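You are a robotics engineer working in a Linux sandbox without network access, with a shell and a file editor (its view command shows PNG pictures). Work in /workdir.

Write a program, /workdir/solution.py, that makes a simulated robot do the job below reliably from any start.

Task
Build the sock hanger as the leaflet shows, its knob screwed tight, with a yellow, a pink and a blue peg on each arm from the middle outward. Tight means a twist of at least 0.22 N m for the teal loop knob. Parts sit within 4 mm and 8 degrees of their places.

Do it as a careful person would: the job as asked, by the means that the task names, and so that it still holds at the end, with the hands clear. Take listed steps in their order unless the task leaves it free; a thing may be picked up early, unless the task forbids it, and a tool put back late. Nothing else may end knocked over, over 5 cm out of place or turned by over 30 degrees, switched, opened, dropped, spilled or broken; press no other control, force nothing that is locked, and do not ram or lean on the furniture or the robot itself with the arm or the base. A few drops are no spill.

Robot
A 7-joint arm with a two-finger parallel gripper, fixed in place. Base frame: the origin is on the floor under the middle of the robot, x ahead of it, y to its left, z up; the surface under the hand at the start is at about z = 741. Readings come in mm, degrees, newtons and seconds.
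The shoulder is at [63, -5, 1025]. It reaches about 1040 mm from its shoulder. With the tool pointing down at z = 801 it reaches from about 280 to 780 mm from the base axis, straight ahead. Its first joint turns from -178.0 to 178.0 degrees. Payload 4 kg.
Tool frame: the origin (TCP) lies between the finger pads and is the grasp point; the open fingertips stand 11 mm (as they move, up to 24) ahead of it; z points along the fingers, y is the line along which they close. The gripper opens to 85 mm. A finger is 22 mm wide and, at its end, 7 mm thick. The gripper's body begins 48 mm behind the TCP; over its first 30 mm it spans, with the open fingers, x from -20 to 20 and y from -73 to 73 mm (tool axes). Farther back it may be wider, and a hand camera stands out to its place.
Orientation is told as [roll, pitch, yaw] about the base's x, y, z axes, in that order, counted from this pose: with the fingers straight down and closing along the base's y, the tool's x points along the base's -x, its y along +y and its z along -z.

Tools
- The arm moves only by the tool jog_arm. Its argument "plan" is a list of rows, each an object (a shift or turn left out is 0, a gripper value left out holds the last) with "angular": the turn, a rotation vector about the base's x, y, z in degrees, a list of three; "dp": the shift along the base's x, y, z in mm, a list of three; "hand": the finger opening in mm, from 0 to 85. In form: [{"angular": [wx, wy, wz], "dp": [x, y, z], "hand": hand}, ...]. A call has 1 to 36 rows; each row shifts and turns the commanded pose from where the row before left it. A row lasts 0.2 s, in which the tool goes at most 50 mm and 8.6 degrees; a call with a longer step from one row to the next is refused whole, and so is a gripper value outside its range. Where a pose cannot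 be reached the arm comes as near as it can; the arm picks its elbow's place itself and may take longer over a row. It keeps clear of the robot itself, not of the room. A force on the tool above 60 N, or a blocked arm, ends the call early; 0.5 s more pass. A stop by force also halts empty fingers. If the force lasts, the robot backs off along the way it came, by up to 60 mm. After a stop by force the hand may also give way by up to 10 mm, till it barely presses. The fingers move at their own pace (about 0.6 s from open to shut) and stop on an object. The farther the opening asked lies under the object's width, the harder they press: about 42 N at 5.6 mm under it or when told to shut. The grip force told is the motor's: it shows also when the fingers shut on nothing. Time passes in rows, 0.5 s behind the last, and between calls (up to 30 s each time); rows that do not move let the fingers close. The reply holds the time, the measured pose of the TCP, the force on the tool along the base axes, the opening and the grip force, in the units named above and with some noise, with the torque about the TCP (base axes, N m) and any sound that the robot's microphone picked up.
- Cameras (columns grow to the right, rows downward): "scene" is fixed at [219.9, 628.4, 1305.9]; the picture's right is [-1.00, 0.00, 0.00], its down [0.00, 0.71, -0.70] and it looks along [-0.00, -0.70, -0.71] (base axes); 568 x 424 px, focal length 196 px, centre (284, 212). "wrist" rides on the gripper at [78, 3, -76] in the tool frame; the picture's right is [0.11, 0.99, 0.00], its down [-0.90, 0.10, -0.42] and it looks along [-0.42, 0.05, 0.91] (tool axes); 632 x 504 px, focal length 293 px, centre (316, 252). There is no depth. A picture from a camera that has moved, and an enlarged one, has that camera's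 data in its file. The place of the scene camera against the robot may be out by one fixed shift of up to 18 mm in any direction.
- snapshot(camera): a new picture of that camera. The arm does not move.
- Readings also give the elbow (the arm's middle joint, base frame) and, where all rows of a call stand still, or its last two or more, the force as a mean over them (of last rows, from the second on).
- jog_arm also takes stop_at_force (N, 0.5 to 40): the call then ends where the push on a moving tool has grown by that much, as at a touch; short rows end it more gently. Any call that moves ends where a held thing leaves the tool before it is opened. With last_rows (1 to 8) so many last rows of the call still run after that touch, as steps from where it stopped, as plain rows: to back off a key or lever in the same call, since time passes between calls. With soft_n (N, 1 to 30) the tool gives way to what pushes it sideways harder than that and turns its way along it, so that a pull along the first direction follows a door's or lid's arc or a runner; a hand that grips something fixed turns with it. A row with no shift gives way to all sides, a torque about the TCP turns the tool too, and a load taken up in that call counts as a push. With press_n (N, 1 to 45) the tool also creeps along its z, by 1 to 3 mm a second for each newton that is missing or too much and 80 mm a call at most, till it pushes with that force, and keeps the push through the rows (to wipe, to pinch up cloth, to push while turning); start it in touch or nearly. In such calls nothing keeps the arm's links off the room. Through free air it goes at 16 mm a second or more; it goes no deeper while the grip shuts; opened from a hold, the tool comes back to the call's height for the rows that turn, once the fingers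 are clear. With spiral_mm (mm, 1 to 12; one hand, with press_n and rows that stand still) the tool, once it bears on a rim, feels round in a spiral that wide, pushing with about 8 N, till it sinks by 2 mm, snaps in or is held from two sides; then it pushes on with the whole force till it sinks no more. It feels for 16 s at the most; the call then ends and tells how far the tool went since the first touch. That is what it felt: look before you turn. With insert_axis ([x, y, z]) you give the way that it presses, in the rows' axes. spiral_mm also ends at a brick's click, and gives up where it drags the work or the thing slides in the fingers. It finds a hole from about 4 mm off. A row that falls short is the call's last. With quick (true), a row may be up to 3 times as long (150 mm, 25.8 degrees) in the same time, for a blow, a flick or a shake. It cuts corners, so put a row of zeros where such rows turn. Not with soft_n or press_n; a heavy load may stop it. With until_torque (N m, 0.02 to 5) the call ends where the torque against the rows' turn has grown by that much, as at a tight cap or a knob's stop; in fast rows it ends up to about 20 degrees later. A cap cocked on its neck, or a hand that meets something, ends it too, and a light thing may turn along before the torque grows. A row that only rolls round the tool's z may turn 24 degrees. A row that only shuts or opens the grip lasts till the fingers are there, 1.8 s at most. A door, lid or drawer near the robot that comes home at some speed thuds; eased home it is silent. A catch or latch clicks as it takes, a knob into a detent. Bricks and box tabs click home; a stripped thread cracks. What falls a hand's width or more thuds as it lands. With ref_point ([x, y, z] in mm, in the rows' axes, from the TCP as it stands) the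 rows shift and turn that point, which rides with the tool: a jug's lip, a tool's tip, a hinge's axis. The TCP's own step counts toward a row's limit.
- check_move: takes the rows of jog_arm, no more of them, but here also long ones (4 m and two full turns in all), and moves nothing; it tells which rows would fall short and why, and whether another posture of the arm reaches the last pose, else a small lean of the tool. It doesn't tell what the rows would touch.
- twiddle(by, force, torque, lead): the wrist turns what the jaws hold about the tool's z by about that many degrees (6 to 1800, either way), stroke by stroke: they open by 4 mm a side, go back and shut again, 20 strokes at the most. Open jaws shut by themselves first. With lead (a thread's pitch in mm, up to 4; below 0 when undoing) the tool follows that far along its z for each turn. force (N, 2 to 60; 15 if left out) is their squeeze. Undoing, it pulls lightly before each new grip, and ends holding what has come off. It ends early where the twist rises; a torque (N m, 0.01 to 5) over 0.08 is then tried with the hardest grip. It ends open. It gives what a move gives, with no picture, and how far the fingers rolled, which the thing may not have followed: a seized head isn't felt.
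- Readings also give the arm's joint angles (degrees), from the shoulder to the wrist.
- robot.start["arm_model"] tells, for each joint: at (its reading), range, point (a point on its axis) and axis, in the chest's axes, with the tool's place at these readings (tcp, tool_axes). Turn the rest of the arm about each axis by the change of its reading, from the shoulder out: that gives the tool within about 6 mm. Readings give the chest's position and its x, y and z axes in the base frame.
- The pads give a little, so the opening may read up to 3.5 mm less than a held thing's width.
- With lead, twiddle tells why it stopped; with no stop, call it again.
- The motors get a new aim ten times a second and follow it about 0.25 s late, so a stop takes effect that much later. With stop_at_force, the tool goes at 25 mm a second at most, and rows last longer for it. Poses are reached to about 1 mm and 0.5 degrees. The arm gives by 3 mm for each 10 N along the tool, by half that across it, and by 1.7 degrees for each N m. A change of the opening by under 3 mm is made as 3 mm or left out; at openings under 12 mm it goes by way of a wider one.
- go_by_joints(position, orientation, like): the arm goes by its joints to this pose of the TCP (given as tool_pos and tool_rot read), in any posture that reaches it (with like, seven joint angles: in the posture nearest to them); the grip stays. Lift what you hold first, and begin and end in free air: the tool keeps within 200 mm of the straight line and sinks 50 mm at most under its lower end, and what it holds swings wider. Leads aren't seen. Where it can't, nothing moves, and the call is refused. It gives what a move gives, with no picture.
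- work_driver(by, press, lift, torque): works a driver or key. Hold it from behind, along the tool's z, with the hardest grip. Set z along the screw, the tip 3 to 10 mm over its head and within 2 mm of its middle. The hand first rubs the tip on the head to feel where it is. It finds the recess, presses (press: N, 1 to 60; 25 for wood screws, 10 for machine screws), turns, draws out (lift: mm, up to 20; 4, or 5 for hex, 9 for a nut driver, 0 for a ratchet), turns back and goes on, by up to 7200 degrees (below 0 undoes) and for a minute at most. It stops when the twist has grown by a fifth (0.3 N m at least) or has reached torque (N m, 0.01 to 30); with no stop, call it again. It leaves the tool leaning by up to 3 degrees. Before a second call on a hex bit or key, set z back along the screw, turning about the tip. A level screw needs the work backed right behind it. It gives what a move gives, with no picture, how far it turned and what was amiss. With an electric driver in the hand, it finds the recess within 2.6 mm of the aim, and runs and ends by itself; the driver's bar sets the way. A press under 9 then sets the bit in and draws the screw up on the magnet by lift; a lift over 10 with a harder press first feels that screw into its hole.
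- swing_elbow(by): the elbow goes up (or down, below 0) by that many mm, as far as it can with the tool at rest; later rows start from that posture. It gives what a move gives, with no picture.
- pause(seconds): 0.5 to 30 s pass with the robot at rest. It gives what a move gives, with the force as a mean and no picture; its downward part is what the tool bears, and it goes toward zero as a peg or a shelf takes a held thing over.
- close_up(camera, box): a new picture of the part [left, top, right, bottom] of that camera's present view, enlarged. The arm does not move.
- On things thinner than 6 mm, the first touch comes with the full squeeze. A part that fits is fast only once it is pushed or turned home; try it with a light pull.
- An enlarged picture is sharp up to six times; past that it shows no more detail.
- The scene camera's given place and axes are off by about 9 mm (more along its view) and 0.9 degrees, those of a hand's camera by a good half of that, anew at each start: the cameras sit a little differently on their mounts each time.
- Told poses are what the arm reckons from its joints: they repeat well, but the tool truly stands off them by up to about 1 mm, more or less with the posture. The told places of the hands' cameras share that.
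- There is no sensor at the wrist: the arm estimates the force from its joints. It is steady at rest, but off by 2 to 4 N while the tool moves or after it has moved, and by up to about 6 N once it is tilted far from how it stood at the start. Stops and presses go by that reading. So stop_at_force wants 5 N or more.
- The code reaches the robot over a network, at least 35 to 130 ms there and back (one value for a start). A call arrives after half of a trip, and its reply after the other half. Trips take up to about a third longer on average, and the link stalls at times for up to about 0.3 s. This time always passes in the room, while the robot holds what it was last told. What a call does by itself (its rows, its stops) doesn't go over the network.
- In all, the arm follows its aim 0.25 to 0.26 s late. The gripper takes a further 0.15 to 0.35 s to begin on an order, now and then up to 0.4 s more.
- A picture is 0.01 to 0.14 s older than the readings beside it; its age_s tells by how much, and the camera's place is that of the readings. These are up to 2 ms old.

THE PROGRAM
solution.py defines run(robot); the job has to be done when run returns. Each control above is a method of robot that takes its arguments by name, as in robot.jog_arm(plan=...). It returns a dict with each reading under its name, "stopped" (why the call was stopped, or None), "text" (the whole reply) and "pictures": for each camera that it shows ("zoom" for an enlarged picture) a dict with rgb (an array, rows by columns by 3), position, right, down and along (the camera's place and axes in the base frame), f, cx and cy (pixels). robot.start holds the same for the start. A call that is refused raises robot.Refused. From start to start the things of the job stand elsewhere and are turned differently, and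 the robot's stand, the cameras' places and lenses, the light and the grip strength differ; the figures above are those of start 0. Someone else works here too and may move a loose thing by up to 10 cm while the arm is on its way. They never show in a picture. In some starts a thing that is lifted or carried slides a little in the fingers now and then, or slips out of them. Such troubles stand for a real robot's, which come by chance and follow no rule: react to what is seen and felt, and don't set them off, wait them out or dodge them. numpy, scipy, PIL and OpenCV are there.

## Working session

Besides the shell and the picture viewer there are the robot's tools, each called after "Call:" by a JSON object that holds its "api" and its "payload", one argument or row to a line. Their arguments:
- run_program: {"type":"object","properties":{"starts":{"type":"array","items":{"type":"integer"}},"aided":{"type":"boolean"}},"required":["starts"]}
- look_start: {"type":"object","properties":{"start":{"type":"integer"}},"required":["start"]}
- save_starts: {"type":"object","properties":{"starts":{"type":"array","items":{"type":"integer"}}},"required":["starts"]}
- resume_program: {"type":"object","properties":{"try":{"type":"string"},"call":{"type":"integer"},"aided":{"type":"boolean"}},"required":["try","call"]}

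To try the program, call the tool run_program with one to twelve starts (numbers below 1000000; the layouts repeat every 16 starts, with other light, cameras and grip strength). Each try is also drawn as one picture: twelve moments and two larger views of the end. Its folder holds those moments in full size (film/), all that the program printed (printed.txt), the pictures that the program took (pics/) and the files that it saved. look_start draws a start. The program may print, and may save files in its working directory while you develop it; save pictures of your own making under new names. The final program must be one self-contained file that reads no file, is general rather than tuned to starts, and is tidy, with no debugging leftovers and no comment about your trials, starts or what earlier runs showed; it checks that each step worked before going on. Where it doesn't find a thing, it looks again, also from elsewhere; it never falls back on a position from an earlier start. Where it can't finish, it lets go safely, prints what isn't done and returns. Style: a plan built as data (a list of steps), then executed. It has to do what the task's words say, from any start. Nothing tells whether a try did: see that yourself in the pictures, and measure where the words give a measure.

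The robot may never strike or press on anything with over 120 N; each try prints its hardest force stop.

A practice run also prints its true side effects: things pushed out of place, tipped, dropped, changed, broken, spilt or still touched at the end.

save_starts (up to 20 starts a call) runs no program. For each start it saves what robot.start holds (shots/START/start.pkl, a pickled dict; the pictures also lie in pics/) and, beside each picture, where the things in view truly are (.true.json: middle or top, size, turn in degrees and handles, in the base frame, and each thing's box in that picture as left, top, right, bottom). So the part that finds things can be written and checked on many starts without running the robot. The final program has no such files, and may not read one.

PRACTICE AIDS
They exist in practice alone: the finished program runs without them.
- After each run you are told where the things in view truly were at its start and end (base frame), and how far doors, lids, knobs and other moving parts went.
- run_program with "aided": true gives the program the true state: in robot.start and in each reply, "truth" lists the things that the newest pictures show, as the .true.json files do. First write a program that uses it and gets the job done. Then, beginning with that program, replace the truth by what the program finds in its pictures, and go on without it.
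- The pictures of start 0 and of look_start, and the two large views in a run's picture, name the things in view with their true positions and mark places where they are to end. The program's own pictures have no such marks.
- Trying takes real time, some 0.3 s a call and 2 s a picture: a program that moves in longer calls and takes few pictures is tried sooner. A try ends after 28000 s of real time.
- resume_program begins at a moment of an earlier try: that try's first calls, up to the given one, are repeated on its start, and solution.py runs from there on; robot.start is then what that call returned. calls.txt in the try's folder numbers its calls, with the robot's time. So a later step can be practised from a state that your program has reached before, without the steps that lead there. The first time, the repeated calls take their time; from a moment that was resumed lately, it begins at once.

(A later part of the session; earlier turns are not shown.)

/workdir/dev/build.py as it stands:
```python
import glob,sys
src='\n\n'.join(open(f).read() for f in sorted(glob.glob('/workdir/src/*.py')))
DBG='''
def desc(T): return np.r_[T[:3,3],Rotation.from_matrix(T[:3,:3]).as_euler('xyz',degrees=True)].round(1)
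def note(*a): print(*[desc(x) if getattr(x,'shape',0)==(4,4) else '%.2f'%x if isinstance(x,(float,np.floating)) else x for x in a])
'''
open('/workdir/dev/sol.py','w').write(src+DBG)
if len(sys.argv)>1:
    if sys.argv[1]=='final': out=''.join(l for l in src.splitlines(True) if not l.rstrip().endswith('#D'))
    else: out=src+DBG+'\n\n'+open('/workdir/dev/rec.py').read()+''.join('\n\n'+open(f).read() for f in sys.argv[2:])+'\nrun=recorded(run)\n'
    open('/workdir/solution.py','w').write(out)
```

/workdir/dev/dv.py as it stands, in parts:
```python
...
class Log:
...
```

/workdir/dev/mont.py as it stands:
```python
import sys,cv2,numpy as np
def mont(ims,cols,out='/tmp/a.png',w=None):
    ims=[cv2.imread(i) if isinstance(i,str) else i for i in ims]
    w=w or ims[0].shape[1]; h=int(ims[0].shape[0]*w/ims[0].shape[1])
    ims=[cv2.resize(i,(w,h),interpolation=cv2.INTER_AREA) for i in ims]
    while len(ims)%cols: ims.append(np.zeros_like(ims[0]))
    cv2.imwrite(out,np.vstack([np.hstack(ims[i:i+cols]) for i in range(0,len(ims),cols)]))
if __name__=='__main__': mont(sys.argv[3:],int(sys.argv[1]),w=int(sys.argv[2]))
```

```bash
cd /workdir && cat runs/011_start0/out.txt | tr -s ' ' | cut -c1-200
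```

```text
[32] scale 100.15 table 740.14 fix [5.6 3.2 0.1 0.2 0.2 0.3]
[32] take arm [470. 578.1 777.4 -0.5 0.3 0.6] grip [ 42.4 0. 22.3 180. -12. -0. ] 25.14 0.07 10
[35] seen [-0.3 -0.3 -0.1 -0.3 0.4 0. ] 0.96
[40] shut 24.80 [-0.4 0.1 0.2 0.3 -0.3 0.2] [0.1 1. 2.1]
[41] lifted 24.80 [2. 0. 2.8] None
[44] held [-0.8 -0.1 -0.5 0. -0.3 -0.1] 1.00
[44] host [ 0.1 0.1 -0. 0. -0. 0. ] 0.06
[45] err [ 0.4 -0.4 30.2 -0.2 -0.2 -0.1] [0.6 0.4 2.6]
[46] held [-0. -0. -0. 0. -0. -0.] 1.00
[46] host [ 0.1 -1.1 -0. 0. -0. 0. ] 0.36
[47] err [-0.3 0.3 25.7 0. 0.3 -0.1] [ 2.2 -0.8 2.8]
[47] SAVED arm
[48] at 24.13 [-0.4 0.2 24.8 0. 0.3 -0.1] [ 2.1 -0.6 2.4] None None
[49] at 20.13 [ 0.1 -0.1 19.8 -0.2 -0.2 0.3] [ 2.1 -0.7 2. ] None None
[50] at 15.13 [ 0.1 -0.1 15. 0.3 0.2 -0.1] [ 1.4 -2. 1.4] None None
[51] at 3 [ 0.3 -0.1 3. 0.1 -0.3 -0. ] [1.4 0.4 3. ] None None
[52] at 0 [-0.2 0.1 0.2 -0.2 0.3 -0.1] [ 1.6 -0.7 2.8] None None
[55] result [-1.1 -1.3 0.1 0.1 -0.2 1.2] 0.01 0.01 [ 0.2 -0.9 0.5 -0.1 0.1 -0.1]
[55] take arm [451.3 534. 777.7 -0.4 0.2 -12.9] grip [ 42.4 0. 22.3 180. 12. 180. ] 25.14 0.07 10
[58] seen [-0.3 -0.2 -0.5 0.4 -0.3 -0. ] 0.84
[63] shut 24.80 [-0.3 0.1 -0.9 -0.1 0. -0. ] [1.5 1.4 3.4]
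[64] lifted 24.80 [0.5 2. 0.6] None
[68] held [ 0.5 0.1 -0.3 0.1 -0.2 -0.2] 0.99
[68] host [-0.1 0.6 -0. 0. 0. 0. ] 0.06
[69] err [-0. -0.1 30. -0.1 -0.2 -0.2] [2.5 1. 2.4]
[70] held [ 0. -0. -0.1 0. -0. -0. ] 0.99
[70] host [-0.6 0.7 0. 0. -0. -0. ] 0.05
[71] err [ 0.1 0.4 26. 0.1 0.2 -0.2] [ 1.7 -0.5 2.5]
[71] SAVED arm
[72] at 24.13 [ 0.1 -0.1 25.1 0.1 0.2 0.3] [ 1.8 -1.1 2.6] None None
[73] at 20.13 [-0.1 -0.4 19.1 -0.1 -0.3 -0.1] [0.3 0.9 2.2] None None
[74] at 15.13 [ 0.1 0.7 15.2 -0.1 -0.3 -0.1] [-0.1 0.9 0.9] None None
[75] at 3 [ 0.4 -0.9 3.7 0.1 0.2 0.3] [-0.4 -0.3 0.7] None None
[76] at 0 [-0.2 0.7 -0.5 0.1 0.2 -0.2] [0.8 0.6 0.3] None None
[79] result [-0.4 0.6 -0.5 -0. -0.1 -0.9] 0.01 0.01 [-1. 0.4 -0.4 -0. -0. 0. ]
[79] take arm [447.3 463.9 777.4 -0. 0.2 -0.1] grip [ 80. 0. 20.6 180. 0. 180. ] 25.14 0.58 10
[83] seen [-0.5 -0.2 -0.3 0. -0.1 -0. ] 1.00
[88] shut 25.20 [ 0.1 -0.2 -0.7 0.1 -0.1 -0.1] [-0.3 -0.1 3.3]
[89] lifted 25.20 [0.9 1. 1.4] None
[92] held [ 0.3 0.5 -0.4 -0. -0.4 -0.3] 1.00
[92] host [ 0.1 -0.7 -0. 0. 0. -0. ] 0.07
[93] err [ 0. -0.1 30. 0.4 -0.4 0.1] [0.7 1.4 2.4]
[94] held [-0. 0.1 -0. 0. -0. -0. ] 1.00
[94] host [ 0.3 0.4 0. -0. 0. 0. ] 0.07
[95] err [-0.3 -0.3 26.4 -0. 0.3 0.1] [ 1. 0.6 -0.2]
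[95] SAVED arm
[96] at 24.13 [-0.2 -0.2 23.6 -0.1 -0.2 0.1] [0.6 0.3 0.5] None None
[97] at 20.13 [ 0.7 -0.4 19.6 -0.1 -0.3 0.1] [0.3 0.7 1.1] None None
[98] at 15.13 [-0.2 0.9 15. -0. 0.2 -0.4] [-0.5 0.1 1.3] None None
[99] at 3 [-0.2 -0.2 3.9 -0. 0.2 0.1] [0.9 0.3 0.8] None None
[100] at 0 [-0.2 -0.3 0.7 -0. 0.2 0.1] [0.6 1.3 0.7] None None
[103] result [ 0.3 -2.2 -0.1 0.1 0. 0.7] 0.00 0.07 [ 1.1 -0.5 0.2 -0. 0. 0. ]
[103] take arm [427. 428.7 776.2 -0.3 -0.1 -12.9] grip [ 42.4 0. 22.3 180. 12. 180. ] 25.14 0.07 10
[106] seen [ 0.3 -0.1 0.1 0.4 -0.1 0. ] 0.85
[111] shut 25.20 [ 0.4 -0.3 -0.1 0.1 -0. 0.1] [3.2 1.5 2.6]
[112] lifted 25.20 [1.3 1.8 1.4] None
[115] held [ 0.5 -0.2 0.4 -0.1 -0.1 0. ] 0.98
[115] host [-1.3 0.3 -0. -0. -0. 0. ] 0.09
[116] err [-0.3 1.2 29.8 0. -0.2 -0.3] [-0.9 0.5 2.2]
[117] held [-0.1 -0. 0.2 -0.1 0. 0. ] 0.98
[117] host [ 0.2 -0.6 0. -0. -0. 0. ] 0.10
[118] err [-0.2 -1.2 25.9 -0.1 -0.2 0.2] [-0.5 1.9 3.8]
[118] SAVED arm
[119] at 24.13 [ 0.3 0.4 23.7 0. 0.3 0.2] [-1.2 0.5 1.7] None None
[120] at 20.13 [ 0.2 -0.4 20.1 -0.1 -0.2 -0.3] [-0.5 1.7 1.1] None None
[121] at 15.13 [ 0.2 0.6 16.2 0. 0.3 0.2] [-0.5 0.7 -0.4] None None
[122] at 3 [-0.8 0.6 4.5 -0.2 -0.1 -0.3] [-0.1 -0.1 3.3] stopped in row 5: the force on the tool changed by as much as was aske None
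[125] result [ 0.5 0.1 1.6 -0.1 0. 0.5] 0.00 0.06 [-0.5 -0.1 -1.3 0.1 -0.1 -0.1]
[125] take cover [665. 506.9 757.5 0.3 -1.4 4.2] grip [ -3.5 0. 20.4 180. 24. 180. ] 55.08 0.28 10
[128] seen [-0.7 -0.2 0.6 0.2 0.6 -0.2] 0.78
[133] shut 55.10 [ 0.3 0.1 0.4 0.1 0.2 -0.3] [ 0.5 -0.2 1.4]
[134] lifted 55.10 [2.7 1.3 3.6] None
[138] held [-0.3 -0. 0.4 -0.5 0.7 -0. ] 0.78
[138] host [ 1.7 0.2 -0. 0. 0. -0. ] 0.13
[139] err [ 0.4 0.3 29.7 -0.1 -0. 0.2] [-1.8 0.8 2.2]
[140] held [-0.4 0.1 0.2 -0.2 0.2 0. ] 0.79
[140] host [-1.3 -0.7 -0. -0. -0. 0. ] 0.10
[141] err [ 0.1 0.1 26. -0.2 -0.2 -0.4] [-0.1 2.4 0.7]
[141] SAVED cover
[142] at 23.93 [-0.1 0.1 23.2 0.3 0.1 0.1] [-0.1 1.9 0.2] None None
[143] at 19.93 [ 0.1 -0. 20.4 -0.2 -0.2 0.2] [-0.5 0.7 -0.7] None None
[144] at 14.93 [-0.4 -0.3 15.3 0. 0.5 -0.3] [-0.2 0.7 0.6] None None
[145] at 3 [ 0.3 -0.2 2.8 -0.2 -0.2 0.2] [0.4 1. 1.7] None None
[146] at 0 [-0.1 0.6 0.1 -0.2 -0.2 0.2] [ 0.6 0.7 -0.3] None None
[149] result [ 1.7 0.8 1. -0.1 -0.1 -0.2] 0.08 0.00 [ 1.5 -0.8 -1.1 0. 0.1 0. ]
[149] take knob [637.2 412.6 749.5 -1.1 -0.5 54.6] grip [ -2.5 0. 28.7 180. -12. -0. ] 32.85 0.07 10
[152] seen [-0.3 0.2 0.3 0.8 0. -0.5] 0.86
[157] shut 32.60 [-0.3 -0.1 -0.9 -0.4 0.2 0.1] [2.5 0.2 4.5]
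[158] lifted 32.60 [0.5 0.6 0.6] None
[161] held [-0.8 0.1 0.1 -0. 0.4 -0. ] 0.67
[161] host [ 0.4 0.2 -0. -0. 0. -0. ] 0.12
[162] err [-0.1 -0.2 7. -0.5 0.1 -0. ] [-0.9 0. 2.5]
[163] held [-0. -0. 0.1 0. 0.6 -0. ] 0.63
[163] host [ 0.1 0.3 0. -0. 0. -0. ] 0.18
[164] err [ 0.5 -0.3 3.6 0.4 -0.1 -0. ] [0.3 0.6 1.4]
[164] SAVED knob
```

```bash
cd /workdir && cat runs/011_start9/out.txt | grep -v -e SAVED -e lifted -e ' err ' | tr -s ' ' | cut -c1-170 | sed 's/None//g' | tail -n 78; python3 - <<'E'
import sys; sys.path.insert(0,'dev')
from dv import *
L=Log('runs/011_start9'); print(L.pics)
mont([L.files[i] for i in L.pics[-21:]]+[Log('runs/011_start0').files[i] for i in (44,161,163)],6,w=320)
E
```

```text
[73] at 3 [ 0.6 0.4 2.6 -0.2 0.1 -0.1] [-0.6 1. 0.5]  
[74] at 0 [ 0.6 0. 0.4 -0.1 0.2 0.3] [-2.1 1.2 1.6]  
[77] result [ 1.4 0. -0.2 -0. 2. 0. ] 1.00 0.91 [ 0.2 0.5 0.1 -0.3 -0. -0. ]
[77] take arm [513.4 472.5 768.6 -0.3 -0.1 3.3] grip [ 39.9 0. 22.9 180. 24. 180. ] 26.04 0.28 10
[81] seen [-0. -0. -0.2 0.1 0.2 -0.1] 0.70
[86] shut 26.10 [-0.5 -0.2 0. 0.3 -0.1 0.2] [-0.1 0.7 -1.3]
[90] held [ 0.2 0. 0.1 0. -0.1 0.1] 1.00
[90] host [-0.5 -0.4 0. -0. 0. -0. ] 0.99
[92] held [-0. -0. 0.1 0. 0.1 0. ] 0.99
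[92] host [-0.4 -0.3 0. -0. 0. -0.1] 1.00
[94] at 24.96 [ 0.1 0.1 25. 0. 0. -0.4] [ 1.4 0.6 -1.5]  
[95] at 20.96 [ 0. 0. 20.7 0. 0. 0.2] [ 0.8 -0.1 -0.7]  
[96] at 15.96 [ 0.1 -0.1 16.7 0. 0. 0.2] [ 0.5 0.1 -0.2]  
[97] at 3 [ 0.3 0. 2.1 0. 0. -0.3] [-0.7 0.2 -0.1]  
[98] at 0 [ 0. 0. 0.3 0. -0.1 -0.2] [-1.7 -2. 0.6]  
[101] result [1.1 0.5 0.2 0.3 2. 0.1] 1.00 0.89 [-0.1 -0.1 0.6 -0. -0.1 -0.2]
[101] take arm [608.3 567.1 765. -0.5 13.6 101.8] grip [ 37.8 4.4 22.2 167.9 -34.4 6.9] 26.04 1.60 10
[104] seen [ 0.3 1. -0.1 0.1 0.1 0.1] 0.94
[109] shut 27.70 [-0.2 0.3 -0.4 0. -0.1 0. ] [ 1.3 0. -0.1]
[113] held [-0.1 0.6 -0.3 -0.2 -0.1 0.5] 0.95
[113] host [0. 0. 0. 0. 0. 0.] 0.00
[115] held [-0. 0. 0. -0.2 -0. 0. ] 0.95
[115] host [0. 0. 0. 0. 0. 0.] 0.00
[117] at 24.96 [ 0.4 0.1 24.8 -0.2 -0.2 0.1] [-1.1 -1.3 0.3]  
[118] at 20.96 [-0.4 -0.2 20.8 -0.2 -0.2 0.1] [-1.1 -2.4 0.4]  
[119] at 15.96 [-0.1 -0.3 16.3 0.1 0.3 -0.2] [-1.1 -2. -1. ]  
[120] at 3 [-0.2 -0.3 3.5 0.2 -0.1 0.1] [-1.4 -2.7 1.1]  
[121] at 0 [-0.5 -0.1 -0.2 -0.2 0. -0. ] [-2. -3.4 1.7]  
[124] result [ 0.3 -0.1 0.1 -2.2 1.9 0. ] 1.00 0.81 [-0.2 -0.4 -0.2 -0. -0. 0. ]
[124] take cover [730.5 563.1 749.4 0.4 -1.4 -2.6] grip [ -2.3 -4.1 20. 180. -35. 60. ] 57.05 0.60 10
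[127] seen [-0.8 0.2 0.2 0. 0.9 0. ] 0.99
[132] shut 57.80 [ 0.4 0.1 -0.4 -0.1 -0.1 0.1] [ 0.8 -0.5 -0.1]
[136] held [ 0.3 -0.2 -0.4 -1.3 0.7 0. ] 0.84
[136] host [0. 0. 0. 0. 0. 0.] 0.00
[138] held [ 0. 0.1 -0.4 0.7 -0.4 -0. ] 0.90
[138] host [0. 0. 0. 0. 0. 0.] 0.00
[140] at 24.75 [ 0. -0.5 24.7 -0.1 -0.1 -0. ] [-0.4 0.4 -1. ]  
[141] at 20.75 [-0.2 0.4 20.8 -0.1 -0.1 -0. ] [-0.6 -0.7 -0.8]  
[142] at 15.75 [-0.1 -0. 15.9 -0.1 -0.1 -0. ] [-0.9 -0.3 -0.6]  
[143] at 3 [-0.2 0.1 2.6 0.2 0.3 -0.1] [-1.2 -1.2 -0.6]  
[144] at 0 [-0.3 0.2 2. 0.2 0. 0.2] [-2.6 -0.9 3.1]  
[147] result [-0.4 0.6 2.9 0.3 -0.2 0.1] 0.94 0.00 [ 0.3 -0.1 0.8 -0.3 0.1 -0.1]
[147] take knob [ 729.1 450.6 741.3 1.5 0.3 -130.7] grip [ 3.4 -3.4 29.3 180. 24. -45. ] 34.02 0.28 10
[148] there is no clear way for the hand
[153] take knob [729.4 450.3 740.6 -3.2 -0.5 43.3] grip [ -4.2 2.4 29.3 180. -24. -30. ] 34.02 0.28 10
[154] CRASH Traceback (most recent call last):
 File "solution.py", line 1379, in run
 try: fitin('knob',stand,shift(z=s*STUD_HEIGHT),0,'knob',True)
 ~~~~~^^^^^^^^^^^^^^^^^^^^^^^^^^^^^^^^^^^^^^^^^^^^^^^^^^^
 File "solution.py", line 1361, in fitin
 drop=H.drop(m); H.take(m); seat=m.goal
 ~~~~~~^^^
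 File "solution.py", line 1284, in take
 self.pilot.travel(arm.reach.drawn_in(part.frame @ grip.frame @ shift(z=-BACK)))
 ~~~~~~~~~~~~~~~~~^^^^^^^^^^^^^^^^^^^^^^^^^^^^^^^^^^^^^^^^^^^^^^^^^^^^^^^^^^^^^^
 File "solution.py", line 1038, in travel
 raise Trouble("there is no clear way for the hand")
<run_path>.Trouble: there is no clear way for the hand

During handling of the above exception, another exception occurred:

Traceback (most recent call last):
 File "solution.py", line 1345, in wrapped
 try: run(rec)
 ~~~^^^^^
 File "solution.py", line 1382, in run
 fitin('knob',stand,shift(z=s*STUD_HEIGHT),0,'knob',True)
 ~~~~~^^^^^^^^^^^^^^^^^^^^^^^^^^^^^^^^^^^^^^^^^^^^^^^^^^^
 File "solution.py", line 1361, in fitin
 drop=H.drop(m); H.take(m); seat=m.goal
 ~~~~~~^^^
 File "solution.py", line 1284, in take
 self.pilot.travel(arm.reach.drawn_in(part.frame @ grip.frame @ shift(z=-BACK)))
 ~~~~~~~~~~~~~~~~~^^^^^^^^^^^^^^^^^^^^^^^^^^^^^^^^^^^^^^^^^^^^^^^^^^^^^^^^^^^^^^
 File "solution.py", line 1038, in travel
 raise Trouble("there is no clear way for the hand")
<run_path>.Trouble: there is no clear way for the hand

[1, 4, 6, 8, 10, 12, 14, 16, 18, 20, 22, 24, 26, 28, 30, 33, 42, 44, 53, 56, 66, 68, 77, 81, 90, 92, 101, 104, 113, 115, 124, 127, 136, 138, 147, 151, 153]
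```

View /tmp/a.png

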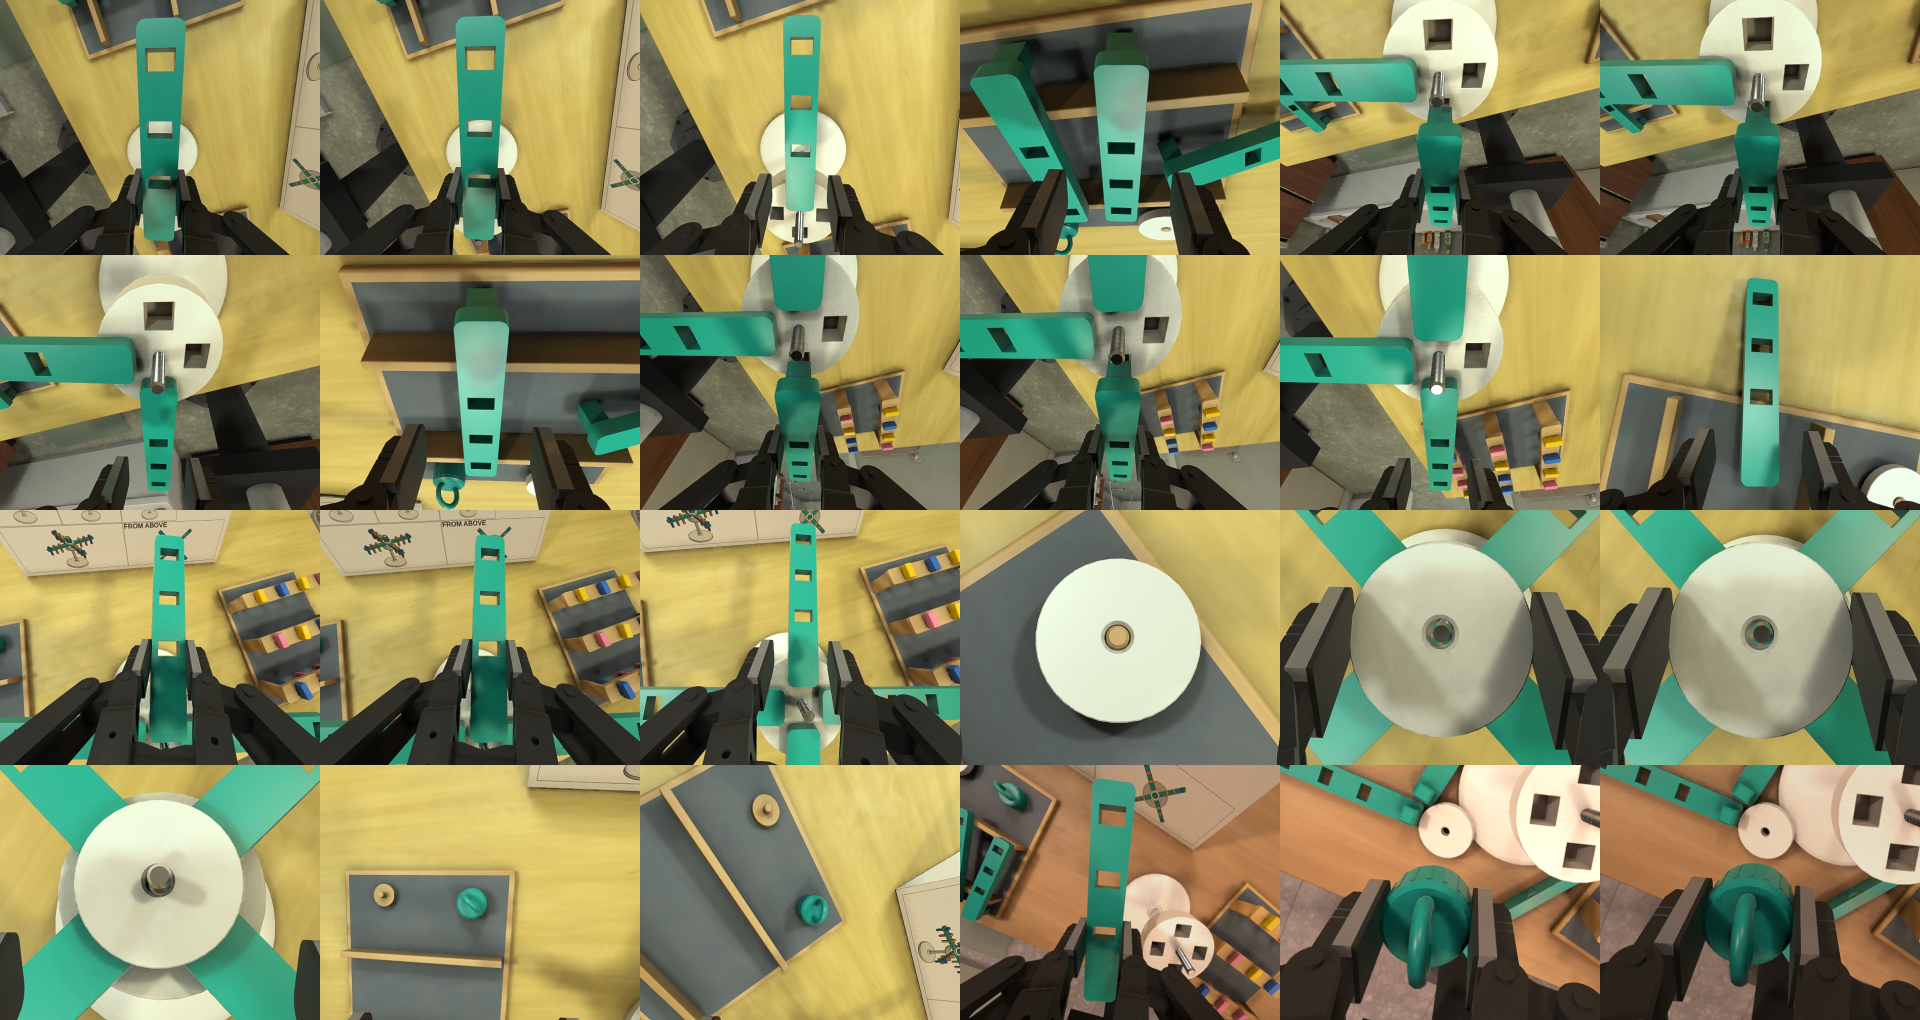

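```bash
cd /workdir && wc -l src/*.py dev/*.py && cat src/00_head.py src/10_shapes.py src/15_kinds.py
```

```text
    80 src/00_head.py
   277 src/10_shapes.py
    71 src/15_kinds.py
   218 src/20_vision.py
   109 src/25_search.py
    71 src/30_scene.py
   148 src/40_arm.py
    97 src/50_pilot.py
   120 src/60_scout.py
   109 src/70_handler.py
    36 dev/base.py
    11 dev/build.py
    61 dev/cal0.py
    88 dev/dv.py
     8 dev/mont.py
    25 dev/rec.py
  1321 dev/sol.py
    38 dev/t1.py
     5 dev/t10.py
    14 dev/t2.py
    30 dev/t3.py
    16 dev/t4.py
    15 dev/t5.py
     9 dev/t6.py
     9 dev/t7.py
    17 dev/t8.py
     9 dev/t9.py
    32 dev/x_phys.py
     8 dev/x_scout.py
    23 dev/x_survey.py
  3075 total
"""Builds the standing sock hanger: four arms, the cover, the knob, then twelve pegs.

Every thing is a union of convex solids. Its pose comes from fitting that model's edges to
pictures of the wrist camera, which is first calibrated on the hub. The same models serve to
choose grips that are in reach and clear of the surroundings. Lengths are mm, angles degrees.
"""
import copy
import functools
import itertools
from dataclasses import dataclass, field

import cv2
import numpy as np
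from scipy.optimize import least_squares
from scipy.spatial import ConvexHull
from scipy.spatial.transform import Rotation

UP = np.array([0.0, 0.0, 1.0])
DOWN = np.diag([-1.0, 1.0, -1.0, 1.0])
ROUGH_TABLE = 741.0


class Trouble(Exception):
    """A step did not work out."""


# ---------------------------------------------------------------- poses

def pose(rotation=np.eye(3), place=(0, 0, 0)):
    frame = np.eye(4)
    frame[:3, :3] = rotation
    frame[:3, 3] = place
    return frame


def shift(x=0.0, y=0.0, z=0.0):
    return pose(place=(x, y, z))


def turn(x=0.0, y=0.0, z=0.0):
    return pose(cv2.Rodrigues(np.radians([x, y, z], dtype=float))[0])


def inverse(frame):
    return pose(frame[:3, :3].T, -frame[:3, :3].T @ frame[:3, 3])


def carry(frame, points):
    return np.asarray(points, float) @ frame[:3, :3].T + frame[:3, 3]


def unit(vectors):
    return vectors / (np.linalg.norm(vectors, axis=-1, keepdims=True) + 1e-12)


def turn_between(start, end):
    """The rotation vector, in base axes, that takes one frame's axes to the other's."""
    return Rotation.from_matrix(end[:3, :3] @ start[:3, :3].T).as_rotvec(degrees=True)


def gap(start, end):
    """Distance and angle between two frames."""
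    return np.linalg.norm(end[:3, 3] - start[:3, 3]), np.linalg.norm(turn_between(start, end))


def angle(a, b):
    return np.degrees(np.arccos(np.clip(unit(a) @ unit(b), -1, 1)))


def swing(a, b):
    """The shortest rotation that takes direction a to direction b."""
    return turn(*(unit(np.cross(a, b)) * angle(a, b)))


def bearing(vector):
    return np.degrees(np.arctan2(vector[1], vector[0]))


def wrap(degrees):
    return (degrees + 180) % 360 - 180
# ---------------------------------------------------------------- shapes

ROOMY = 25.0


class Solid:
    """The convex hull of some points."""

    def __init__(self, points):
        self.hull = hull = ConvexHull(points)
        self.points = hull.points[hull.vertices]
        self.planes = hull.equations[np.unique(hull.equations.round(3), axis=0, return_index=True)[1]]
        self.middle = (self.points.min(0) + self.points.max(0)) / 2
        self.radius = np.linalg.norm(self.points - self.middle, axis=1).max()

    def creases(self):
        """The two ends of every edge."""
        hull = self.hull
        for face, corner in np.argwhere(hull.neighbors > np.arange(len(hull.neighbors))[:, None]):
            if hull.equations[face, :3] @ hull.equations[hull.neighbors[face, corner], :3] < 0.999:
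                yield hull.points[np.delete(hull.simplices[face], corner)]

    def distance(self, points):
        """A lower bound of each point's distance; negative inside."""
        return (points @ self.planes[:, :3].T + self.planes[:, 3]).max(1)

    def crossed(self, eye, points, margin, beyond=1.0):
        """Which sight lines from the eye to the points pass through the solid grown by margin."""
        rays = points - eye
        aside = np.linalg.norm(np.cross(unit(rays), self.middle - eye), axis=1)
        near = aside < self.radius + 2 * abs(margin)
        if near.any():
            room = margin - self.planes[:, :3] @ eye - self.planes[:, 3]
            speed = rays[near] @ self.planes[:, :3].T + 1e-12
            enter = np.where(speed < 0, room / speed, 0).max(1)
            leave = np.where(speed > 0, room / speed, beyond).min(1)
            near[near] = np.maximum(enter, 0) < np.minimum(leave, beyond)
        return near


@dataclass
class Rim:
    """A sharp border, given anticlockwise about z, of a face that looks along +z or -z."""
    corners: np.ndarray
    facing: int = 1
    hole: bool = True


@dataclass
class Shape:
    """Solids whose outline is fitted, rims of its faces, and solids that only take up room."""
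    colour: str
    solids: list
    rims: list = field(default_factory=list)
    extras: list = field(default_factory=list)

    @property
    def bulk(self):
        return self.solids + self.extras

    def points(self):
        return np.vstack([solid.points for solid in self.solids])

    def middle(self):
        return (self.points.min(0) + self.points.max(0)) / 2

    def wire(self):
        """Points along all edges."""
        return thinned(np.vstack([solid.points for solid in self.bulk]
                                 + [np.linspace(a, b, int(np.linalg.norm(b - a) / 4) + 2)
                                    for solid in self.bulk for a, b in solid.creases()]), 4)

    def core(self):
        """Points well inside."""
        return thinned(np.vstack([0.25 * solid.middle + 0.75 * np.linspace(a, b, 9)
                                  for solid in self.solids for a, b in solid.creases()]), 4)

    def bounds(self):
        return self.wire.min(0), self.wire.max(0)

    def distance(self, points):
        """How near the nearest of the points comes, up to ROOMY; negative inside."""
        low, high = self.bounds
        points = points[np.all((points > low - ROOMY) & (points < high + ROOMY), axis=1)]
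        return min([ROOMY] + [solid.distance(points).min() for solid in self.bulk if len(points)])


def thinned(points, spacing):
    return points[np.unique((points / spacing).round(), axis=0, return_index=True)[1]]


def circle(radius, z, count=32):
    around = np.linspace(0, 2 * np.pi, count, endpoint=False)
    return np.c_[radius * np.cos(around), radius * np.sin(around), np.full(count, z)]


def rectangle(length, width, z, x=0.0, rounding=0.0):
    corners = []
    for quarter, (sx, sy) in enumerate(((1, 1), (-1, 1), (-1, -1), (1, -1))):
        for a in np.radians(90 * quarter + np.linspace(0, 90, 4 if rounding else 1)):
            corners.append((x + sx * (length / 2 - rounding) + rounding * np.cos(a),
                            sy * (width / 2 - rounding) + rounding * np.sin(a), z))
    return np.array(corners)


def box(xs, ys, zs):
    return Solid(np.array(list(itertools.product(xs, ys, zs)), float))


HUB_RADIUS, HUB_DEPTH, HUB_HEIGHT = 38.27, 27.2, 159.8
FOOT_RADIUS, FOOT_HEIGHT = 72.0, 10.0
STUD_RADIUS, STUD_HEIGHT = 3.0, 34.3
SOCKET_OFFSET, SOCKET_LENGTH, SOCKET_WIDTH = 23.1, 14.37, 16.31
BAR_START, BAR_END, BAR_WIDTH, BAR_HEIGHT, BAR_ROUNDING = -9.1, 144.9, 25.1, 11.4, 4.8
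TENON_LENGTH, TENON_WIDTH, TENON_DEPTH, TENON_CHAMFER = 13.5, 15.4, 23.1, 1.9
SLOT_FIRST, SLOT_PITCH, SLOT_LENGTH, SLOT_WIDTH = 49.25, 38.65, 10.9, 15.7
COVER_RADIUS, COVER_HEIGHT, COVER_HOLE = 27.5, 8.5, 5.55
KNOB_RADIUS, KNOB_HEIGHT, KNOB_CHAMFER = 16.4, 21.0, 1.8
LOOP_RADIUS, LOOP_WIRE, LOOP_HEIGHT = 11.4, 2.85, 30.8
HEAD_THICKNESS, HEAD_WIDTH, HEAD_HEIGHT, HEAD_ROUNDING = 11.5, 24.0, 13.5, 1.5
SHANK_THICKNESS, SHANK_WIDTH, SHANK_LENGTH = 8.8, 14.0, 50.0
WAIST_WIDTH, WAIST_DEPTH, JAW_WIDTH, JAW_DEPTH, TIP_WIDTH = 10.2, 29.3, 11.4, 43.0, 6.0
MAT_LENGTH, MAT_WIDTH, MAT_BORDER, MAT_HEIGHT = 246.0, 198.0, 4.0, 10.0
WALL_NEAR, WALL_FAR, WALL_WIDTH, WALL_HEIGHT = -84.6, 26.0, 7.5, 26.5
RAIL_PITCH, RAIL_WIDTH, RAIL_HEIGHT, PEG_PITCH = 81.8, 27.0, 57.0, 48.4
LEAFLET_WIDTH, LEAFLET_HEIGHT, LEAFLET_LEAN = 430.0, 305.0, 30.0


def hull_of(scale, *rings):
    return Solid(scale * np.vstack(rings))


def stand_shape(scale):
    socket = scale * rectangle(SOCKET_LENGTH, SOCKET_WIDTH, 0, SOCKET_OFFSET)
    return Shape(
        "white",
        [hull_of(scale, circle(HUB_RADIUS, 0, 48), circle(HUB_RADIUS, -HUB_DEPTH, 48))],
        [Rim(carry(turn(z=90 * side), socket)) for side in range(4)],
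        [hull_of(scale, circle(STUD_RADIUS + 1, 0.5, 8), circle(STUD_RADIUS + 1, STUD_HEIGHT, 8)),
         hull_of(scale, circle(13, -HUB_DEPTH - 1, 8), circle(13, -HUB_HEIGHT, 8)),
         hull_of(scale, circle(FOOT_RADIUS, FOOT_HEIGHT - HUB_HEIGHT), circle(FOOT_RADIUS, -HUB_HEIGHT))])


def arm_shape(scale):
    length, middle = BAR_END - BAR_START, (BAR_END + BAR_START) / 2
    bar = [rectangle(length, BAR_WIDTH, z, middle, BAR_ROUNDING) for z in (0, BAR_HEIGHT)]
    tenon = [rectangle(TENON_LENGTH - 2 * cut, TENON_WIDTH - 2 * cut, z)
             for cut, z in ((0, 1), (0, TENON_CHAMFER - TENON_DEPTH), (TENON_CHAMFER, -TENON_DEPTH))]
    slots = [Rim(scale * rectangle(SLOT_LENGTH, SLOT_WIDTH, z, SLOT_FIRST + SLOT_PITCH * slot), facing)
             for slot in range(3) for z, facing in ((BAR_HEIGHT, 1), (0, -1))]
    return Shape("teal", [hull_of(scale, *bar), hull_of(scale, *tenon)],
                 slots + [Rim(scale * bar[1], hole=False)])


def cover_shape(scale):
    disc = [circle(COVER_RADIUS, z, 48) for z in (0, COVER_HEIGHT)]
    return Shape("white", [hull_of(scale, *disc)],
                 [Rim(scale * circle(COVER_HOLE, COVER_HEIGHT, 16)), Rim(scale * disc[1], hole=False)])


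def knob_shape(scale):
    body = hull_of(scale, circle(KNOB_RADIUS, 0), circle(KNOB_RADIUS, KNOB_HEIGHT - KNOB_CHAMFER),
                   circle(KNOB_RADIUS - KNOB_CHAMFER, KNOB_HEIGHT))
    wire = circle(LOOP_WIRE, 0, 10) + (LOOP_RADIUS, 0, 0)
    cuts = [carry(shift(z=LOOP_HEIGHT) @ turn(y=a), wire) for a in range(0, 361, 20)]
    return Shape("teal", [body] + [hull_of(scale, *pair) for pair in zip(cuts, cuts[1:])])


def peg_shape(scale, colour):
    head = []
    for a in np.radians((0, 30, 60, 85)):
        inset, rise = HEAD_ROUNDING * (1 - np.cos(a)), HEAD_ROUNDING * (1 - np.sin(a))
        head += [rectangle(HEAD_THICKNESS - 2 * inset, HEAD_WIDTH - 2 * inset, z, 0, HEAD_ROUNDING - inset)
                 for z in (rise, HEAD_HEIGHT - rise)]
    neck, waist, jaw, tip = (rectangle(SHANK_THICKNESS, width, -depth) for width, depth in (
        (SHANK_WIDTH, -1), (WAIST_WIDTH, WAIST_DEPTH), (JAW_WIDTH, JAW_DEPTH), (TIP_WIDTH, SHANK_LENGTH)))
    return Shape(colour, [hull_of(scale, *head), hull_of(scale, neck, waist - UP / 2),
                          hull_of(scale, waist + UP / 2, jaw, tip)])


def mat_shape(scale, bars, width, height):
    """A dark mat on its board, with wooden bars across it."""
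    def block(length, breadth, x, low, high):
        return hull_of(scale, rectangle(length, breadth, low, x), rectangle(length, breadth, high, x))

    return Shape("dark", [block(MAT_LENGTH, MAT_WIDTH, 0, -0.1, 0)],
                 [Rim(scale * rectangle(width, MAT_WIDTH, height, x)) for x in bars],
                 [block(width - 0.4, MAT_WIDTH - 0.4, x, 0, height - 0.2) for x in bars]
                 + [block(MAT_LENGTH + 2 * MAT_BORDER, MAT_WIDTH + 2 * MAT_BORDER, 0, -MAT_HEIGHT, -0.3)])


def tray_shape(scale):
    return mat_shape(scale, (WALL_NEAR, WALL_FAR), WALL_WIDTH, WALL_HEIGHT)


def rack_shape(scale):
    return mat_shape(scale, (-RAIL_PITCH, 0, RAIL_PITCH), RAIL_WIDTH, RAIL_HEIGHT)


def leaflet_shape():
    """A board that leans back toward +x."""
    board = box((0, 2), (-LEAFLET_WIDTH / 2, LEAFLET_WIDTH / 2), (0, LEAFLET_HEIGHT))
    return Shape("white", [Solid(carry(turn(y=LEAFLET_LEAN), board.points))])


@dataclass(eq=False)
class Thing:
    """A shape at a pose in the base frame."""
    kind: str
    shape: Shape
    frame: np.ndarray
    quality: float = 1.0

    @property
    def middle(self):
        return carry(self.frame, self.shape.middle)

    @property
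    def points(self):
        return carry(self.frame, self.shape.points)

    def at(self, frame, quality=1.0):
        return Thing(self.kind, self.shape, frame, quality)

    def clearance(self, other):
        relative = inverse(self.frame) @ other.frame
        corners = carry(relative, list(itertools.product(*zip(*other.shape.bounds))))
        low, high = self.shape.bounds
        if max(*(low - corners.max(0)), *(corners.min(0) - high)) > ROOMY:
            return ROOMY
        return min(self.shape.distance(carry(relative, other.shape.wire)),
                   other.shape.distance(carry(inverse(relative), self.shape.wire)))

    def hides(self, eye, points, margin, beyond=1.0):
        back = inverse(self.frame)
        eye, points = carry(back, eye), carry(back, points)
        return np.any([solid.crossed(eye, points, margin, beyond) for solid in self.shape.bulk], axis=0)


def best(things):
    return max(things, key=lambda thing: thing.quality)


def fingertip(opening):
    """How far the fingertips stand ahead of the TCP; they swing on a parallel linkage."""
    return np.sqrt(57.2 ** 2 - (min(opening, 85) / 2 - 5.5) ** 2) - 33.2


@functools.cache
def finger_shape(opening):
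    half, tip = opening / 2, fingertip(opening)
    solids = []
    for side in (-1, 1):
        link = [(x, side * y, z) for x in (-19, 19)
                for y, z in ((half + 2, tip - 46), (half + 28, tip - 46), (half / 4 + 64, -72), (5, -70))]
        solids += [box((-11, 11), (side * half, side * (half + 7)), (tip - 38, tip)),
                   box((-8, 8), (side * (half + 6), side * (half + 14)), (tip - 50, tip - 7)),
                   Solid(np.array(link))]
    return Shape("black", solids)


@functools.cache
def hand_shape(opening):
    """The fingers and, with room to spare, the gripper's body, the wrist and the cameras."""
    body = [box((-23, 23), (-48, 48), (-80, -46)), hull_of(1, circle(52, -72, 12), circle(58, -365, 12)),
            box((-68, -30), (-24, 24), (-120, -64)), box((56, 110), (-26, 26), (-118, -60)),
            box((40, 88), (-54, 54), (-176, -119))]
    return Shape("black", finger_shape(opening).solids, extras=body)


def hand_at(frame, opening):
    return Thing("hand", hand_shape(round(min(opening, 85))), frame)
# ---------------------------------------------------------------- the kit

PEGS = ("yellow peg", "pink peg", "blue peg")


@dataclass(eq=False)
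class Grip:
    """The tool's frame in a part's frame."""
    frame: np.ndarray
    width: float
    cost: float
    cant: float


def grips(floor, width, tilts, cost=0.0, cants=(0,)):
    """Grips from above that close along the y of the frame floor and reach down to its origin.

    A tilt is a lean about the closing line, a cant a lean across it.
    """
    found = []
    for tilt, cant, flip in itertools.product(tilts, cants, (0, 180)):
        corner = 11 * np.sin(np.radians(tilt))
        frame = (floor @ turn(x=cant) @ shift(corner, 0, abs(corner)) @ turn(y=-tilt) @ turn(z=flip) @ DOWN
                 @ shift(z=-fingertip(width)))
        found.append(Grip(frame, width, cost + (tilt / 45) ** 2 + abs(cant) / 10, cant))
    return found


@dataclass
class Kind:
    """A sort of thing.

    Each rest is a way it may lie, with the height of its middle over the table; twins are
    poses that look much the same, and spins the turns about its z that change nothing.
    """
    shape: Shape
    rests: list
    yaw_step: int
    twins: list = field(default_factory=list)
    spins: tuple = (0,)
    grips: list = field(default_factory=list)


def kinds_of(scale):
    both_ways, all_round = (0, -12, 12, -24, 24, -35, 35, -45, 45), tuple(range(0, 360, 15))
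    bar = shift(scale * (BAR_START + BAR_END) / 2, 0, scale * BAR_HEIGHT / 2)
    arm_grips, cover_grips, knob_grips = [], [], []
    for x in (32, 45, 60, 80, 105):
        cost = abs(x - 45) / 60
        arm_grips += grips(shift(x, 0, -3), scale * BAR_WIDTH, both_ways, cost, (0, -10, 10, -18, 18))
        for side in (-90, 90):
            edgewise = shift(x, 0, scale * BAR_HEIGHT / 2) @ turn(x=side) @ shift(z=-6)
            arm_grips += grips(edgewise, scale * BAR_HEIGHT, both_ways, cost + 1)
    for spin in all_round:
        cover_grips += grips(turn(z=spin) @ shift(z=-2), 2 * scale * COVER_RADIUS, (0, 12, 24, 35, 45, 52))
        knob_grips += grips(turn(z=spin) @ shift(z=4), 2 * scale * KNOB_RADIUS, (0, 12, 24, 35, 45, 55))
    peg_grips = (grips(turn(z=90) @ shift(z=2.5), scale * HEAD_THICKNESS, both_ways)
                 + grips(shift(z=2.5), scale * HEAD_WIDTH, both_ways, 1.0))

    kinds = {
        "tray": Kind(tray_shape(scale), [(turn(), MAT_HEIGHT)], 4, [turn(z=180)]),
        "rack": Kind(rack_shape(scale), [(turn(), MAT_HEIGHT)], 4),
        "arm": Kind(arm_shape(scale),
                    [(turn(), 30), (turn(y=12), 10), (turn(x=90), 18), (turn(x=-90), 18), (turn(x=180), 22)], 5,
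                    [bar @ turn(*axis) @ inverse(bar) for axis in 180 * np.eye(3)], (0,), arm_grips),
        "cover": Kind(cover_shape(scale), [(turn(), 21), (turn(), 8)], 180, [], all_round, cover_grips),
        "knob": Kind(knob_shape(scale), [(turn(), 28)] + [(turn(y=90) @ turn(z=a), 22) for a in (0, 60, 120)], 15,
                     [turn(z=a) for a in (36, 72, 108, 144)], all_round, knob_grips)}
    for name in PEGS:
        kinds[name] = Kind(peg_shape(scale, name.split()[0]), [(turn(y=90), 10)], 10, [turn(z=90)], (0, 180), peg_grips)
    return kinds
```

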